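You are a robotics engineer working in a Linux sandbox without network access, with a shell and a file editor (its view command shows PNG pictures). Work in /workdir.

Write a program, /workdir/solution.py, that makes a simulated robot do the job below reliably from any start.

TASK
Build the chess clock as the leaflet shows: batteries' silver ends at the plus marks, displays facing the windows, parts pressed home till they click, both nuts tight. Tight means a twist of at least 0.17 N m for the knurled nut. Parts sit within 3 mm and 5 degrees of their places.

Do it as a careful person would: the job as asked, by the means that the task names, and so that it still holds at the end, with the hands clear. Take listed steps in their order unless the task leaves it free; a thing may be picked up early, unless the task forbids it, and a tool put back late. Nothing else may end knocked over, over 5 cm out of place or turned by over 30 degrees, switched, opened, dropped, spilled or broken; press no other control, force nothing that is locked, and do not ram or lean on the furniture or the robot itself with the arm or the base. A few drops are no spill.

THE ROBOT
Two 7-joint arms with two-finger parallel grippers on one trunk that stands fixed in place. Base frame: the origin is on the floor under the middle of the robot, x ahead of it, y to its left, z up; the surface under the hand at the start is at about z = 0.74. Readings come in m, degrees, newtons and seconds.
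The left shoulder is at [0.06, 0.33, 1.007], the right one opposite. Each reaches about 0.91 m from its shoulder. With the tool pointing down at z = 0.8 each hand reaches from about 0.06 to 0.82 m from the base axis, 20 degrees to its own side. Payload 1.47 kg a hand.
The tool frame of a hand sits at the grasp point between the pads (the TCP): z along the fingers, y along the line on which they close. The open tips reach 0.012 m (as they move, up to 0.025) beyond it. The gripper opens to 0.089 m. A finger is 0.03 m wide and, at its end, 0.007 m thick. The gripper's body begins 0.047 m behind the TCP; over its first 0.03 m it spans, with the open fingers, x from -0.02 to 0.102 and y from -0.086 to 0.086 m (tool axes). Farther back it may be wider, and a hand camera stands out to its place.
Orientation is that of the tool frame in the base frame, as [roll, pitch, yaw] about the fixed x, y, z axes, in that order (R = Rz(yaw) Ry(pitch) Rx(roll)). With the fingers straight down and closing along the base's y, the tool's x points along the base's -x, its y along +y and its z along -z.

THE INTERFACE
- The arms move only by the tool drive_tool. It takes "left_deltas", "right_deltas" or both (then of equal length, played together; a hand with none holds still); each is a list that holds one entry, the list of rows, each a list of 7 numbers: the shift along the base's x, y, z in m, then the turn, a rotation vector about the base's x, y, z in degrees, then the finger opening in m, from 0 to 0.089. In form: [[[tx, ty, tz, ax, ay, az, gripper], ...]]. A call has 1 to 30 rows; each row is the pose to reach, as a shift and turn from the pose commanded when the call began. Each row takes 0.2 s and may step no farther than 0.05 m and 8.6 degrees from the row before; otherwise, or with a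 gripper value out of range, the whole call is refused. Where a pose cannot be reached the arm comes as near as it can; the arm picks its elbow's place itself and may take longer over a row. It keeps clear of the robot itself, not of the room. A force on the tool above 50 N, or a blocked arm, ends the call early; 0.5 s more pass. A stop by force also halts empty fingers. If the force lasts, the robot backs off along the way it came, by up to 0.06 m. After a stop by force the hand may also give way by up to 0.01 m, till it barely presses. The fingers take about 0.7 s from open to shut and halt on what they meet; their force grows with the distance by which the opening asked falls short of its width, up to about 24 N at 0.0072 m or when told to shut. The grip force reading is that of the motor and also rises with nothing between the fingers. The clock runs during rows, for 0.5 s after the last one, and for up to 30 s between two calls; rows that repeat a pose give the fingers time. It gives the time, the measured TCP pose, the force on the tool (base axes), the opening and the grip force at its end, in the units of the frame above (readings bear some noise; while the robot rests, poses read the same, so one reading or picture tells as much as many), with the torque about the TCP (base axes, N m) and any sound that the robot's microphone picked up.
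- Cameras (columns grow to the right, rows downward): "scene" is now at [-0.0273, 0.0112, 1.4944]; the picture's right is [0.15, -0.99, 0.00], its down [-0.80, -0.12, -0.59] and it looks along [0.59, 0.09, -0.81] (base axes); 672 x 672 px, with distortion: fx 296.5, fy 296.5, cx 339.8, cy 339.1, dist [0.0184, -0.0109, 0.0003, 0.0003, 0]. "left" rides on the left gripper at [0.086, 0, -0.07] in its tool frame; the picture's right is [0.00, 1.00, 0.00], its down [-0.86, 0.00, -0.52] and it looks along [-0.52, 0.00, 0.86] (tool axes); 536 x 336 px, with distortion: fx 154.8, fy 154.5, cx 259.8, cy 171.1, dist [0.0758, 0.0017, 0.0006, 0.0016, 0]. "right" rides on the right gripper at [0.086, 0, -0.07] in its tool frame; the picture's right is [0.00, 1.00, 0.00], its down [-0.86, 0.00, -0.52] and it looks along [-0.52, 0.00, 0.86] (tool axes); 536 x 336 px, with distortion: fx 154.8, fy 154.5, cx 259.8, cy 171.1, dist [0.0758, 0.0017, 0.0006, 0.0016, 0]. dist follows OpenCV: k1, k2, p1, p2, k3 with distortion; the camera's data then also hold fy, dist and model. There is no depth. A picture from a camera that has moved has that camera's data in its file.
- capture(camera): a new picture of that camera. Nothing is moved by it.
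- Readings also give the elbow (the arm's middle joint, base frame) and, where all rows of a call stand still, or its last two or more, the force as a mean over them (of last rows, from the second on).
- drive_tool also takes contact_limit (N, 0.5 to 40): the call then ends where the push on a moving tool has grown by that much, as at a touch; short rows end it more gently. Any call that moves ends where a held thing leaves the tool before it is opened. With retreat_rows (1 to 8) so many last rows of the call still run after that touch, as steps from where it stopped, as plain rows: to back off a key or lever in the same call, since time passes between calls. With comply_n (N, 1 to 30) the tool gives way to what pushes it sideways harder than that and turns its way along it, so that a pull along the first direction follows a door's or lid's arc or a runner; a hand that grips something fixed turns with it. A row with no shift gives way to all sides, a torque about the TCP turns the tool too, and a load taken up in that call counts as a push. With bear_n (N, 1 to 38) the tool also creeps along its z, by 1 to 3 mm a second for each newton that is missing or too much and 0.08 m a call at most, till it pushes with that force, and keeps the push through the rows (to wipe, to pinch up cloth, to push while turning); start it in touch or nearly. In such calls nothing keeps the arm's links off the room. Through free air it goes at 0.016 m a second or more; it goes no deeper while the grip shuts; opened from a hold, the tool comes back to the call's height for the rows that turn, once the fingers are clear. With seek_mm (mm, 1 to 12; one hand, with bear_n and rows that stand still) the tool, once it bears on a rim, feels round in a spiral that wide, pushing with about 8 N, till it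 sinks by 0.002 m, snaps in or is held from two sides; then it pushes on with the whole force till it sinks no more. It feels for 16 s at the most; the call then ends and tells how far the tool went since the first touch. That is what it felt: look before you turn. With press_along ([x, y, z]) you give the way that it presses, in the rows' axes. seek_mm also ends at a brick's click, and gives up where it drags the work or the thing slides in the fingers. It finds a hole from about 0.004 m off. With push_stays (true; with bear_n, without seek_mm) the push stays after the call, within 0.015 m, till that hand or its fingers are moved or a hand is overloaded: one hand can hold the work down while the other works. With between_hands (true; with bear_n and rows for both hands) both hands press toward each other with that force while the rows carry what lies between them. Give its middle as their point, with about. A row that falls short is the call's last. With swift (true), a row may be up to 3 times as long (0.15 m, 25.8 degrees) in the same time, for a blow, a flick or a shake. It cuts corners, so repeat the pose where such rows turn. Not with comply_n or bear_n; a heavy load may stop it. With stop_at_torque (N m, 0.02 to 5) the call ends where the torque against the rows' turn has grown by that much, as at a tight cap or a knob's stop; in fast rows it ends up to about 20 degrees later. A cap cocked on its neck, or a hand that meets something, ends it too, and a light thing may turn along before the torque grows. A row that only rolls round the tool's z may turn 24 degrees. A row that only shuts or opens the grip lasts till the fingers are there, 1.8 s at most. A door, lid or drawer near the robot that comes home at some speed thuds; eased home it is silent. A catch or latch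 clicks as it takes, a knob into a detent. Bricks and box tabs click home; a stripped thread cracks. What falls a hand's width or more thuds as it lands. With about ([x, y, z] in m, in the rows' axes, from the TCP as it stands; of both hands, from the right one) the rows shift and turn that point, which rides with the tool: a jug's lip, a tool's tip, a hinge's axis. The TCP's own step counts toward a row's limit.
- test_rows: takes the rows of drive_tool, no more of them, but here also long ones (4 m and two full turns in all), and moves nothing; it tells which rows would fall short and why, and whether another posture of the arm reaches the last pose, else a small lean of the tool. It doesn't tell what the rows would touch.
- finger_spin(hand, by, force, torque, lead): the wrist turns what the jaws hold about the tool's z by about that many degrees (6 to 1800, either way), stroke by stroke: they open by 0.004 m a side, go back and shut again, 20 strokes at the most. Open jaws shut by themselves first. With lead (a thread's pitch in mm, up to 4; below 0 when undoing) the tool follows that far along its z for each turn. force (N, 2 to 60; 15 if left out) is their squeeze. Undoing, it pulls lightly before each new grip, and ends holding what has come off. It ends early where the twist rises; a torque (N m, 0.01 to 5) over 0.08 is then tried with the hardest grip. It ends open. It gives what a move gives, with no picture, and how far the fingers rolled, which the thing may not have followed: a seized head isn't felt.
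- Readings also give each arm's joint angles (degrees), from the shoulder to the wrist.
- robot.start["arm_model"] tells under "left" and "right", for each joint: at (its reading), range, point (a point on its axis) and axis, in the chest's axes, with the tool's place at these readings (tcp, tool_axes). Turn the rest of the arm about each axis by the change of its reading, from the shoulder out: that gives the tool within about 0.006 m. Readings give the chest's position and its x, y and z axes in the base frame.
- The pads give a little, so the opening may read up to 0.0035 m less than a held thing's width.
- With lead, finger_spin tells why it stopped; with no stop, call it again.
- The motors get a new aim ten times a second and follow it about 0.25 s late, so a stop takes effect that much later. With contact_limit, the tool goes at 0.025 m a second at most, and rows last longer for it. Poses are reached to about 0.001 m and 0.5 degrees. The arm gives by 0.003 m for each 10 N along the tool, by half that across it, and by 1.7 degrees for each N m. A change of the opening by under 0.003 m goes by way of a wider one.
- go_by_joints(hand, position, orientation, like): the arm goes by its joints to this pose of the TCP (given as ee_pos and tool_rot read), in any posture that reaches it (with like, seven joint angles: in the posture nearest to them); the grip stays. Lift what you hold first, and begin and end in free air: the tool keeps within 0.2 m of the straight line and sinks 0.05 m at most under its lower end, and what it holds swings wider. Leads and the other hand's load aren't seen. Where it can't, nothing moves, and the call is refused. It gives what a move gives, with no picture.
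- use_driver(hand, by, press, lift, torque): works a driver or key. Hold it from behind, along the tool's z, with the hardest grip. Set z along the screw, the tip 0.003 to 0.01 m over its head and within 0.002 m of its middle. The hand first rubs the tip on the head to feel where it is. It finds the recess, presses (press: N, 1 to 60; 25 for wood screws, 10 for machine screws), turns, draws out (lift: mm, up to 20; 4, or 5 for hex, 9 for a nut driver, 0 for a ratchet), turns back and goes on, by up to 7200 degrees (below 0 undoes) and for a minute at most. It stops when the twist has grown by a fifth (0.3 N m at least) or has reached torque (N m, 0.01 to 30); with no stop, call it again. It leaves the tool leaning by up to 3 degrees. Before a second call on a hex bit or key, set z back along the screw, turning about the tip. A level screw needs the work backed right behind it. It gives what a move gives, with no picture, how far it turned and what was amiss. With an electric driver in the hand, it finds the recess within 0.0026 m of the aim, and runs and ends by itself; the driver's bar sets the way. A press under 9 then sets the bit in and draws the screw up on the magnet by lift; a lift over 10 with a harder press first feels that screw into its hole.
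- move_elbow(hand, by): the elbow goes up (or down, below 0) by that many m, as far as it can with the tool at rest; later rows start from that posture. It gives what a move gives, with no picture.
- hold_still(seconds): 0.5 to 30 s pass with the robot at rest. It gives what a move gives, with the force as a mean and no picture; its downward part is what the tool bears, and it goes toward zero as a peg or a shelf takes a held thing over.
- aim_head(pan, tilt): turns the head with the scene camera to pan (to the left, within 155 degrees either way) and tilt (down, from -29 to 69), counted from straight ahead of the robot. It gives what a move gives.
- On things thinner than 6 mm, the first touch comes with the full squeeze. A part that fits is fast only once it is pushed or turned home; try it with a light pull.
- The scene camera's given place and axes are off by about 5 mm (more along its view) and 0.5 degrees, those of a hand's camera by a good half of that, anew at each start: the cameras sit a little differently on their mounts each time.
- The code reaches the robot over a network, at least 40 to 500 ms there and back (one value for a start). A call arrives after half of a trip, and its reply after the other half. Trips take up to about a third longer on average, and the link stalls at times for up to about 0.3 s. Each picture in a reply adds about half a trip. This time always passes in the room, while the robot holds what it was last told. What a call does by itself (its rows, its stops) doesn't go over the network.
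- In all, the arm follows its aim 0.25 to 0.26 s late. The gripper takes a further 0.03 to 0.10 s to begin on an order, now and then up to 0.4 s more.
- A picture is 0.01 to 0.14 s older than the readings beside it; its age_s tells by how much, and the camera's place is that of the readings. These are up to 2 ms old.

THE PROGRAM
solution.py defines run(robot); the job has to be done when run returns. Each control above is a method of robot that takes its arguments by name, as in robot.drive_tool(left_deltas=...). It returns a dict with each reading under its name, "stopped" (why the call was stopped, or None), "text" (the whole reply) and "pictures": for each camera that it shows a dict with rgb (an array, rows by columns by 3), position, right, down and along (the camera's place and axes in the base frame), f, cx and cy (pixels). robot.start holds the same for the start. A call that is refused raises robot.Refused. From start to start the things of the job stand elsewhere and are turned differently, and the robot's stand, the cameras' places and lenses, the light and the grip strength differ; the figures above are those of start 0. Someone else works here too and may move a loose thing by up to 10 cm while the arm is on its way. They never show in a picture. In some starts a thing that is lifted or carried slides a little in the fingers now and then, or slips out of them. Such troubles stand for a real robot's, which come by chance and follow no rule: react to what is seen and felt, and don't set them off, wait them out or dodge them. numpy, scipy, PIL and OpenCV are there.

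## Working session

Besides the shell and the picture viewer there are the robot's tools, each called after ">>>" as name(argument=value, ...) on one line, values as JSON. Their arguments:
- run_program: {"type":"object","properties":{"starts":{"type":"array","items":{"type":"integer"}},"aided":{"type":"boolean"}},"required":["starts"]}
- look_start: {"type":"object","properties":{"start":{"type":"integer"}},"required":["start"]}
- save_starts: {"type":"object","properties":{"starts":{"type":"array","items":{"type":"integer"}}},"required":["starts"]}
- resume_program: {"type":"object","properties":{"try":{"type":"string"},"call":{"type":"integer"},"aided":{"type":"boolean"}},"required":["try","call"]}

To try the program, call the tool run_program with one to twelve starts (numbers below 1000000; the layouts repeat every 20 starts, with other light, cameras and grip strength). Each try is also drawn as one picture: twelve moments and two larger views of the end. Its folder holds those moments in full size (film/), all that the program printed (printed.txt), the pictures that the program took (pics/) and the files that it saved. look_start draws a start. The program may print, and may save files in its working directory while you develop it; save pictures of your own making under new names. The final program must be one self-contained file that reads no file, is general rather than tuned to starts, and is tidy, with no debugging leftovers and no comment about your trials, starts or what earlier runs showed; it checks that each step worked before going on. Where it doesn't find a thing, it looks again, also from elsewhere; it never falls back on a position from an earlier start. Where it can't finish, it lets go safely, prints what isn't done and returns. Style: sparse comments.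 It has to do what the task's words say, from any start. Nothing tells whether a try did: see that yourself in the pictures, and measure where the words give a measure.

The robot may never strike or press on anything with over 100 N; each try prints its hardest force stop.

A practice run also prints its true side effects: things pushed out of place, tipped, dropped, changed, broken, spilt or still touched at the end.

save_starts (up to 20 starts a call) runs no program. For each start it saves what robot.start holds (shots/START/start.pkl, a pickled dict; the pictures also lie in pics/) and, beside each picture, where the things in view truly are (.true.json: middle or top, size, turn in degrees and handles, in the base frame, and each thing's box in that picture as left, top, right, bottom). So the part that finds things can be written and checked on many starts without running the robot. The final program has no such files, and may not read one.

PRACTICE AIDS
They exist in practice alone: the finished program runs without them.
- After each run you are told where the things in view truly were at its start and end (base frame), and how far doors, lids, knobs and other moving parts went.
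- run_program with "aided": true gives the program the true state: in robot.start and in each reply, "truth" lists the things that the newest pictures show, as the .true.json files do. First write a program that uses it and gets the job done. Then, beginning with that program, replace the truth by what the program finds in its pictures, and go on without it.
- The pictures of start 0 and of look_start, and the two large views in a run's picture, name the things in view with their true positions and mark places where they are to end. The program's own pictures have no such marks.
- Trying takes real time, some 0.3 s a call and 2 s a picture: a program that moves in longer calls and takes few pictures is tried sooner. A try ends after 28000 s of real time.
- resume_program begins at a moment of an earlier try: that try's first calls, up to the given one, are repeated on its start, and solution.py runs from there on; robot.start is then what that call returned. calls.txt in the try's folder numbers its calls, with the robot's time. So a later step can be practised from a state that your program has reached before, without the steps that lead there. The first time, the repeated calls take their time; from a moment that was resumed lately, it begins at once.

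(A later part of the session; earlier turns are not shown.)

```bash
cd /workdir && ls && wc -l src/*.py solution.py
```

```text
build.sh
ex
keep
lg
pics
runs
shots
solution.py
src
start0
tl.py
v
   188 src/a_geometry.py
    81 src/b_models.py
   219 src/c_vision.py
   209 src/d_world.py
   129 src/e_robot.py
    80 src/f_plan.py
   409 src/g_job.py
    43 src/z_debug.py
  1410 solution.py
  2768 total
# notes
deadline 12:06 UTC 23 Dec
```

```bash
cd /workdir && cat src/g_job.py && cat ex/x_drop.py
```

```text
# ---------------------------------------------------------------- the job

# The leaflet's steps: part, seat on the board in mm, and turn.
STEPS = [('buzzer', (0, 24, 12), 0), ('timer', (0, -14, 12.4), 90),
         ('battery', (27.5, 42, 12), -90), ('battery', (27.5, -42, 12), -90),
         ('display', (-30, 44, 12), -90), ('display', (-30, -44, 12), -90),
         ('long panel', (39, 0, 10), 90), ('window panel', (-39, 0, 10), 90),
         ('short panel', (0, 86, 10), 0), ('short panel', (0, -86, 10), 0),
         ('top panel', (0, 0, 60), -90), ('nut', (40, 87, 65), 0), ('nut', (40, -87, 65), 0),
         ('white button', (0, 52, 66.5), 0), ('black button', (0, -52, 66.5), 0),
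         ('yellow button', (30, 0, 66.5), 0), ('red button', (-30, 0, 66.5), 0)]
CLEAR = 0.105
THREAD, PITCH, TWIST = 6, 1.0, 0.24


class Job:
    def __init__(self, robot):
        self.rig, self.table = Rig(robot), Table()
        self.hands, self.board = self.rig.hands, self.table.board
        self.head_mount = np.zeros(6)
        self.board_views = []

    # ------------------------------------------------------------ moving about

    def load(self, hand):
        return next((thing for thing in self.table.things if thing.carrier is hand), None)

    def park(self, hand):
        rest = hand.radial(45 * hand.sign, 0.36, self.table.z + 0.26)
        if norm((hand.aim - rest)[:3, 3]) > 0.02:
            hand.travel(rest, self.table.z + 0.2)

    def bring(self, hand, goal, opening=None):
        """Takes the hand over everything on the table to the goal, with the other hand out of the way."""
        self.park(self.other(hand))
        load = self.load(hand)
        hang = 0.025 if load is None else max(0.025, hand.pose[2, 3] - carry(load.pose, load.shape.corners)[:, 2].min())
        hand.travel(goal, self.table.z + CLEAR + hang, opening)

    def other(self, hand):
        return self.hands[hand is self.hands[0]]

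    # ------------------------------------------------------------ looking

    def overview(self):
        for hand in self.hands:
            self.park(hand)
        return self.rig.look('scene', self.head_mount)

    def find_large(self, wanted):
        for pan, tilt in ((0, 52), (20, 58), (-20, 58)):
            self.rig.call('aim_head', pan=pan, tilt=tilt)
            view = self.overview()
            self.table.search(view, [0.55, 0], 0.66, [t for t in wanted if t.place is None], close=False)
            if all(thing.place is not None for thing in wanted):
                return view
        raise Trouble('not found: ' + ', '.join(t.name for t in wanted if t.place is None))

    def calibrate(self, hand):
        """Finds how the hand's camera sits on its mount from views of the board; gives the board's pose."""
        centre = self.board.pose[:3, 3] + 0.03 * UP
        outward = np.radians(4) * unit(np.cross(centre - hand.shoulder, UP))
        ring = [(50, -12, 0.06), (100, 18, -0.06), (155, -12, -0.06), (205, 18, 0.06), (260, -12, 0.06), (310, 10, -0.06)]
        views, poses = [], []
        for bearing, lean, aside in ring:
            T = pose(centre, hand.azimuth(centre) + bearing, lean) @ DOWN @ shift(-0.035, aside, -0.105)
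            for _ in range(10):
                goal = shift(z=max(0, self.table.z + CLEAR + 0.02 - T[2, 3])) @ T
                T = turned(T, outward, centre)
                if hand.reaches(goal):
                    self.bring(hand, goal, 0.0)
                    view = hand.look()
                    guess = self.table.locate(view, self.board, [self.board.pose], 0.04)[1]
                    result = fit([(BOARD, SAME)], guess, [(view, SAME, [])], np.array([0.01, 0.01, 0.01, 0.5, 0.5, 10]),
                                 (6, 5, 4, 3, 2))
                    _log('  view', round(result.support, 2), result.count, _d(result.pose))  #dbg
                    if result.support > 0.65:
                        views.append(view)
                        poses.append(result.pose)
                    break
        if len(views) < 4:
            raise Trouble(f'the {hand.side} camera does not make out the board')
        design = np.vstack([np.hstack([np.eye(3), -view.camera[:3, :3]]) for view in views])
        solution = np.linalg.lstsq(design, np.concatenate([T[:3, 3] for T in poses]), rcond=None)[0]
        hand.mount[:3] += solution[3:]
        result = fit([(BOARD, SAME)], pose(solution[:3], yaw_of(poses[0])), [(view, SAME, []) for view in views],
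                     np.array([0.01, 0.01, 0.01, 0, 0, 10]), (4, 3, 2, 2, 2, 2), [hand.mount])
        _log('calibrated', hand.side, round(result.support, 2), _d(result.pose), _d(twist(hand.mount)))  #dbg
        self.board_views += [(view, result.pose) for view in views]
        return result.pose

    def prepare(self):
        self.find_large([self.board])
        coarse = self.board.pose
        self.board.place = self.calibrate(self.hands[0])
        self.table.z = self.board.pose[2, 3]
        second = self.hands[1]
        second.bias += (self.board.pose - self.calibrate(second))[:3, 3]
        second.aim = shift(*second.bias) @ second.aim
        view = self.overview()
        self.head_mount[:3] += (self.board.pose - coarse)[:3, 3] @ view.camera[:3, :3]
        fit([(BOARD, SAME)], self.board.pose, [(view, SAME, [])], np.zeros(6), mounts=[self.head_mount])
        _log('head', _d(twist(self.head_mount)))  #dbg
        self.table.chart(self.find_large([t for t in self.table.missing() if t.large]))
        self.find_small(self.table.missing(), self.board.middle, 0.5)

    def look_over(self, spot, hand=None, height=CLEAR + 0.03):
        hand = hand or min(self.hands, key=lambda h: norm(spot - h.shoulder) + 0.15 * norm(spot - h.aim[:3, 3]))
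        radius = np.clip(norm((spot - hand.shoulder)[:2]), 0.32, 0.9)
        for lean in range(0, 41, 5):
            goal = hand.radial(hand.azimuth(spot), radius, self.table.z, lean) @ shift(-0.03, 0, -0.17)
            goal[2, 3] = max(goal[2, 3], self.table.z + height)
            if hand.reaches(goal):
                break
        self.bring(hand, goal, 0.0)
        view = hand.look()
        self.table.update(view, spot, 0.12)
        return view

    def find_small(self, wanted, near, spread, looks=16):
        """Looks at the table patch by patch, the likeliest first, until the wanted things are found."""
        table = self.table
        promise = np.where(table.bare, 0.02, 1) * np.exp(-(norm(table.surface - near) / spread) ** 2) * (table.inland > 0.02)
        for _ in range(looks):
            if all(thing.place is not None for thing in wanted):
                return
            for shape, T in table.bodies():
                local = carry(inv(T), table.surface)[:, :2]
                promise[((local > shape.low[:2] - 0.01) & (local < shape.high[:2] + 0.01)).all(1)] = 0
            spot = max(table.surface[table.inland > 0.04][::23], key=lambda s: promise @ (norm(table.surface - s) < 0.11))
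            view = self.look_over(spot)
            _log('looked', spot[:2], 'missing', [t.name for t in table.missing()])  #dbg
            away = norm(table.surface - spot)
            seen = view.sees(table.surface, table.bodies()) & view.inside(view.pixels(table.surface), 15)
            promise *= np.where(seen & (away < 0.18), 0.05, np.where(away < 0.11, 0.5, 1))

    def follow_board(self, hand):
        for aside in (0, 0.08, -0.08):
            view = self.look_over(self.board.middle + [0, aside, 0], hand, 0.22)
            if self.table.track(view, self.board, 0.11, 48):
                return
        raise Trouble('the board is not where it was')

    def plus_side(self, y):
        """1 or -1: toward which end of the board's y this battery holder has its plus mark."""
        leads = []
        for view, T in self.board_views:
            ends = [view.brightness(carry(T, np.array([[13 + arm, y + 22 * side, 10.3] for arm in (-3, 3)]) * MM), [(BOARD, T)])
                    for side in SIDES]
            leads.append(ends[0] - ends[1])
        _log('plus', np.round(leads, 2))  #dbg
        return np.sign(np.nansum(leads))

    def orient_top(self, view, thing):
        """Tells from the corner holes which way round the top panel lies; False if the view doesn't show it."""
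        sides = [view.brightness(carry(thing.pose, np.array([[x, 40 * side, 5.1] for x in (-87, 87)]) * MM),
                                 self.table.bodies(thing)) for side in SIDES]
        _log('corner holes', np.round(sides, 2))  #dbg
        if sides[1] < 0.7 * sides[0]:
            thing.place = thing.place @ pose(yaw=180)
        return min(sides) < 0.7 * max(sides)

    # ------------------------------------------------------------ handling

    def seats(self, thing, seat):
        return [self.board.pose @ seat @ turn for turn in equivalents(thing.kind.symmetry)]

    def pick(self, thing, grasp):
        hand, root = grasp.hand, thing.carrier or thing
        self.bring(hand, shift(z=0.06) @ thing.pose @ grasp.tool, grasp.opening)
        before = thing.pose
        self.table.update(hand.look(), thing.middle, 0.07)
        if thing.pose is None or apart(thing.shape, before, thing.pose) > 0.012:
            raise Trouble('it is not where it was')
        goal = thing.pose @ grasp.tool
        free = hand.approach(shift(z=0.022) @ goal, 0.001) and hand.approach(goal)
        result = self.table.refine(hand.look(), root, root.pose)
        _log('  between', round(result.support, 2), result.count, _d(inv(root.pose) @ result.pose))  #dbg
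        if not free or (result.support < 0.4 and result.count > 40):
            raise Trouble('it is not between the fingers')
        hand.grip(0.0)
        slip = (inv(hand.pose) @ goal)[:3, 3]
        _log('gripped', thing.name, hand.read('width'), slip / MM, hand.read('ft_force'))  #dbg
        if abs(hand.read('width') - thing.kind.width * MM) > 0.0025:
            hand.grip(grasp.opening)
            raise Trouble('the fingers did not close on it')
        thing.put(hand, shift(slip[0], 0, slip[2]) @ grasp.held)
        hand.rise(0.02)

    def check_hold(self, hand, view):
        """Measures where the part is between the fingers; tells whether it is about where it was."""
        thing = self.load(hand)
        if hand.read('width') < thing.kind.width * MM - 0.0025:
            raise Trouble('it has left the fingers')
        result = fit([(thing.shape, SAME)], thing.place, [(view, hand.pose, self.table.bodies(thing))],
                     np.array([0.0005, 0.0008, 0.002, 0.1, 0.3, 0.4]), (4, 3, 2, 2))
        _log('hold', thing.name, round(result.support, 2), result.count, ((result.pose - thing.place)[:3, 3] / MM).round(1), np.degrees(rotvec_of(result.pose @ inv(thing.place))).round(2), _true(thing.name, carry(hand.pose @ result.pose, thing.shape.middle), hand.pose))  #dbg
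        _show(view, [(thing.shape, hand.pose @ result.pose)], self.table.bodies(thing), 'hold')  #dbg
        steady = result.support > 0.4 and apart(thing.shape, thing.place, result.pose) < 0.003
        if result.support > 0.6 and result.count > 30:
            thing.place = result.pose
        return steady

    def present(self, hand):
        """Shows the held part to the other hand's camera, to measure from the side how it is held."""
        thing, watcher = self.load(hand), self.other(hand)
        stage = np.array([0.42, -0.1 * hand.sign, self.table.z + 0.265])
        swings = (78, 102) if thing.shape.radius < 0.025 else (0, 25)
        hand.travel(pose(stage + [0, 0.16 * hand.sign, 0.02], 180 + swings[0] * hand.sign) @ DOWN, self.table.z + 0.2)
        post = stage - [0, (0.014 + 0.4 * thing.shape.radius * thing.large) * hand.sign, 0.072]
        watcher.travel(pose(post, -90 * hand.sign, 80) @ DOWN, post[2])
        shots = []
        for swing in swings:
            T = pose(stage, 180 + swing * hand.sign) @ DOWN
            part = T @ thing.place
            T = turned(T, unit(np.cross(part[:3, 2], UP)) * np.radians(tilt_of(part)))
            hand.go(shift(*stage - carry(T @ thing.place, thing.shape.middle)) @ T)
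            shots.append((watcher.look(), hand.pose, []))
        results = []
        for yaw in range(0, 90, 15) if thing.name == 'buzzer' else (0,):
            results.append(fit([(thing.shape, SAME)], thing.place @ pose(yaw=yaw), shots,
                               np.array([0.003, 0.001, 0.003, 0.5, 5, 20 if thing.name == 'buzzer' else 0.5]), (6, 4, 3, 2, 2)))
            r = results[-1]; _log('  shown', round(r.support, 3), r.count, _d(inv(thing.place) @ r.pose))  #dbg
        best = max(results, key=lambda r: r.support)
        for v, F, _ in shots: _show(v, [(thing.shape, F @ best.pose)], [], 'shown')  #dbg
        if best.support > 0.5:
            thing.place = best.pose
        hand.go(shift(y=0.12 * hand.sign) @ hand.aim)
        self.park(watcher)

    def align(self, hand, seat):
        """Brings the held part to just above its seat."""
        thing = self.load(hand)
        depth = thing.kind.depth * MM

        def above(height):
            return shift(z=height) @ self.board.pose @ seat @ inv(thing.place)

        aside = -0.1 * self.board.pose[:3, 0] * (thing.name == 'top panel')
        self.bring(hand, shift(*aside) @ above(max(depth + 0.02, 0.09 - seat[2, 3])))
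        view = hand.look()
        if not self.table.track(view, self.board):
            self.follow_board(hand)
            self.bring(hand, above(max(depth + 0.02, 0.09 - seat[2, 3])))
            view = hand.look()
        self.check_hold(hand, view)
        if aside.any():
            hand.go(above(depth + 0.016))
        hand.approach(above(depth + 0.002), 0.0006 if 'panel' in thing.name else 0.0012)

    def gap(self, thing, seat):
        """How far the part still stands above its seat."""
        return (inv(self.board.pose @ seat) @ thing.pose)[2, 3]

    def wiggle(self, hand):
        """Rubs the part lightly around on its seat's rim."""
        part = self.load(hand).pose
        rows = []
        for t in np.linspace(0, 1, 29)[1:]:
            size = min(1, 5 * t, 5 * (1 - t))
            move = size * np.array([0.001 * np.sin(9 * np.pi * t), 0.0015 * np.sin(7 * np.pi * t), 0])
            rows.append(part @ pose(move, 0.4 * size * np.sin(4 * np.pi * t)) @ inv(part) @ hand.aim)
        hand.drive(rows, bear_n=2.5, press_along=[0, 0, -1])

    def insert(self, hand, seat):
        thing = self.load(hand)
        depth, clicks = thing.kind.depth * MM, self.rig.clicks
        turns = equivalents(90 if thing.name == 'buzzer' else thing.kind.symmetry)
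        seat = inv(self.board.pose) @ Planner(self.table, thing).placing(hand, thing.place, [self.board.pose @ seat @ t for t in turns])[1]
        _e = lambda tag: _log(tag, _d(inv(self.board.pose @ seat) @ thing.pose))  #dbg
        self.align(hand, seat)
        _e('hover')  #dbg
        if 'panel' in thing.name:
            hand.lower(0.008, 2.5, 0.0006)
            _e('touch')  #dbg
            if self.gap(thing, seat) > depth - 0.004:
                self.wiggle(hand)
                _e('wiggle')  #dbg
            if self.gap(thing, seat) > depth - 0.004 or not self.check_hold(hand, hand.look()):
                raise Trouble('it did not enter')
            hand.lower(self.gap(thing, seat) + 0.012, 10, 0.003)
            _e('push')  #dbg
            if self.gap(thing, seat) > 0.002:
                raise Trouble('it sticks')
        elif thing.name == 'nut':
            hand.lower(0.008, 2.5, 0.0006)
            _e('touch')  #dbg
            if self.gap(thing, seat) > depth - 0.002:
                self.wiggle(hand)
                _e('wiggle')  #dbg
            if self.gap(thing, seat) > depth - 0.001:
                raise Trouble('it did not go on its stud')
            self.tighten(hand, thing, seat)
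        else:
            hand.drive([hand.aim] * 3, bear_n=14, seek_mm=3, press_along=[0, 0, -1])
            _e('seek')  #dbg
            if self.rig.clicks == clicks and self.gap(thing, seat) < depth - 0.002:
                hand.lower(self.gap(thing, seat) + 0.009, 20, 0.001)
                _e('push')  #dbg
            if self.rig.clicks == clicks:
                raise Trouble('it did not click home')
        hand.grip(max(hand.opening, thing.kind.width * MM + RELEASE))
        thing.put(self.board, seat)
        hand.rise(0.08)
        if not self.table.track(hand.look(), self.board):
            self.follow_board(hand)
        _log('DONE', thing.name, 'clicks', self.rig.clicks - clicks, 'board', _d(self.board.pose), _true(thing.name, thing.middle, self.board.pose))  #dbg

    def tighten(self, hand, nut, seat):
        """Runs the nut down its stud until the twist is reached."""
        rolled = 0
        for _ in range(6):
            reply = self.rig.call('finger_spin', hand=hand.side, by=900, lead=PITCH, torque=TWIST)
            hand.aim, hand.opening = hand.pose, hand.read('width')
            rolled += reply['fingers rolled']
            nut.put(self.board, shift(z=max(0, THREAD - rolled / 360 * PITCH) * MM) @ seat)
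            self.table.track(hand.look(), self.board)
            _log('   nut', rolled, _true('nut', nut.middle, SAME))  #dbg
            if reply['stopped']:
                return
            centred = nut.pose @ holding(nut.kind, 0, 0)
            hand.approach(turned(centred, np.radians(yaw_of(hand.pose @ inv(centred))) * UP))

    def free_spots(self, thing):
        table = self.table
        points = np.concatenate([carry(T, shape.points[::9]) for shape, T in table.bodies(thing)] + [table.surface[~table.bare]])
        spots = table.surface[table.inland > thing.shape.radius + 0.03][::3]
        room = np.array([norm(points[:, :2] - spot[:2]).min() for spot in spots]) - thing.shape.radius
        far = np.max([norm(spots - hand.shoulder) for hand in self.hands], 0)
        return spots[np.argsort(np.maximum(far, 0.68) - 4 * np.minimum(room, 0.04))]

    def relay(self, thing):
        """Sets a part down where both hands reach it well."""
        spot = self.free_spots(thing)[0]
        planner = Planner(self.table, thing)
        seats = [pose(spot, yaw) for yaw in range(0, 360, 30)]
        grasp = planner.best(self.hands, thing.pose, seats)
        _log('relay', spot, grasp.cost)  #dbg
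        hand = grasp.hand
        self.pick(thing, grasp)
        goal = planner.placing(hand, thing.place, seats)[1] @ inv(thing.place)
        self.bring(hand, shift(z=0.012) @ goal)
        hand.lower(0.014, 2.5, 0.002)
        hand.grip(grasp.opening)
        thing.put(None, pose([*thing.pose[:2, 3], self.table.z], yaw_of(thing.pose)))
        hand.go(shift(z=0.06) @ hand.aim, step=0.015)

    def fetch(self, thing, seat):
        if thing.name == 'top panel':
            self.orient_top(self.look_over(thing.middle), thing)
        for _ in range(2):
            leans = dict(leans=(0,)) if thing.name == 'nut' else {}
            grasp = Planner(self.table, thing).best(self.hands, thing.pose, self.seats(thing, seat), **leans)
            _log('PLAN', thing.name, round(grasp.cost, 2), grasp.hand and (grasp.hand.side, grasp.opening, grasp.hand.posture(thing.pose @ grasp.tool).round(2), _d(grasp.held)))  #dbg
            if grasp.cost < 30:
                break
            self.relay(thing)
        self.pick(thing, grasp)

    def back_off(self):
        """Lifts the hands off the work and takes note of a part that has left them."""
        for hand in self.hands:
            thing = self.load(hand)
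            if thing and hand.read('width') < 0.002:
                _log('LOST', thing.name, thing.middle)  #dbg
                thing.lose()
                hand.grip(0.004)
            if hand.pose[2, 3] < self.table.z + 0.15:
                hand.rise(self.table.z + 0.16 - hand.pose[2, 3])

    def fit_part(self, thing, seat):
        for _ in range(5):
            try:
                for lost in (self.board, thing.carrier or thing):
                    if lost.pose is None:
                        self.find_small([lost], self.board.middle if lost.last_seen is None else lost.last_seen, 0.15, 4)
                        if lost.pose is None:
                            return False
                fresh = thing.carrier not in self.hands
                if fresh:
                    self.fetch(thing, seat)
                hand = thing.carrier
                if not self.check_hold(hand, hand.look()) or not fresh or thing.name == 'buzzer':
                    self.present(hand)
                self.insert(hand, seat)
                return True
            except Trouble as trouble:
                print(f'TROUBLE {thing.name}: {trouble}')
                self.back_off()
        return False

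    def build(self):
        self.prepare()
        for name, at, yaw in STEPS:
            if name == 'battery':
                yaw = 90 * self.plus_side(at[1])
            thing = next(t for t in self.table.things if t.name == name and t.carrier is not self.board)
            if not self.fit_part(thing, pose(np.array(at) * MM, yaw)):
                print('NOT DONE', name)
                if thing.carrier in self.hands:
                    break
                self.table.things.remove(thing)
        self.overview()


def run(robot):
    Job(robot).build()



def _tr(name, near):
    c = [t for t in _TRUTH if name.split()[-1] in t['name'] and 'holder' not in t['name'] and 'rack' not in t['name'] and ('panel' not in name or t['name'] == name)]
    return min(c, key=lambda t: norm(np.array(t['centre']) - near), default=None)
def _inspect(self, thing, hand):
    hand.travel(shift(z=self.table.z + .17 - hand.aim[2, 3]) @ hand.aim, 0, 0.0); hand.look()
    t = _tr(thing.name, thing.last_seen)
    if t is None or t['centre'][2] < .7: return _log('GONE', thing.name)
    at = np.array(t['centre']); planner = Planner(self.table, thing)
    _log('FELL', thing.name, t, 'from', thing.last_seen)
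    for psi, z in ((180, .135), (90, .06), (180, .06), (270, .06)):
        for dz in (0, .03, .06):
            T = hand.posed(np.array([*at[:2], self.table.z + z + dz, psi, 0, 0])) @ shift(-.012)
            if planner.cost(hand, T, .04, .05) < 4:
                self.bring(hand, T, .04); v = hand.look(); t = _tr(thing.name, at) or t
                _show(v, [(thing.shape, shift(*np.array(t['centre']) - thing.shape.middle))], self.table.bodies(), 'fell'); break
    thing.put(None, shift(*at[:2], self.table.z) @ pose(yaw=t['yaw']))
def _drops(self):
    self.prepare(); self.table.update = lambda *a: 0
    for k in (0, 1, 15, 11, 13, 2, 4, 16, 12, 14, 5, 8, 7):
        name, at, yaw = STEPS[k]
        thing = next(t for t in self.table.things if t.name == name and t.last_seen is None)
        try:
            self.fetch(thing, pose(np.array(at) * MM, yaw)); hand = thing.carrier
            spot = self.free_spots(thing)[0]
            self.bring(hand, hand.posed(np.array([*spot[:2], self.table.z + .135, 180, 0, 0])))
            hand.drive([shift(x=.01) @ hand.aim, shift(x=.02) @ hand.aim, hand.aim], thing.kind.width * MM + .002); thing.lose()
            _inspect(self, thing, hand)
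        except Trouble as e:
            _log('TROUBLE', name, e); self.back_off(); thing.last_seen = 0
_fit_part, _build, _back = Job.fit_part, Job.build, Job.back_off
class _Skip(Exception): pass
def _back2(self):
    held = [(self.load(h), h) for h in self.hands if self.load(h)]; _back(self)
    for thing, hand in held:
        if thing.carrier is None: _inspect(self, thing, hand); raise _Skip()
def _fit2(self, thing, seat):
    try: return _fit_part(self, thing, seat)
    except _Skip: return False
Job.back_off, Job.fit_part = _back2, _fit2
def _torque(self):
    del STEPS[12:], STEPS[:10]; tighten = self.tighten
    def more(hand, nut, seat):
        tighten(hand, nut, seat)
        for q in (.24, .3, .38, .5, .7):
            self.rig.call('finger_spin', hand=hand.side, by=20, lead=1.0, torque=q); hand.aim = hand.pose
            self.table.track(hand.look(), self.board); _log('TORQUE', q, _tr('nut', nut.middle)['yaw'], _tr('top panel', nut.middle)['yaw'])
    self.tighten = more; _build(self)
def _choose(self):
    y = self.rig.robot.start['left_ee_pos'][1]
    (_torque if abs(y - .4605) < 3e-4 else _drops if min(abs(y - v) for v in (YS)) < 3e-4 else _build)(self)
Job.build = _choose
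```

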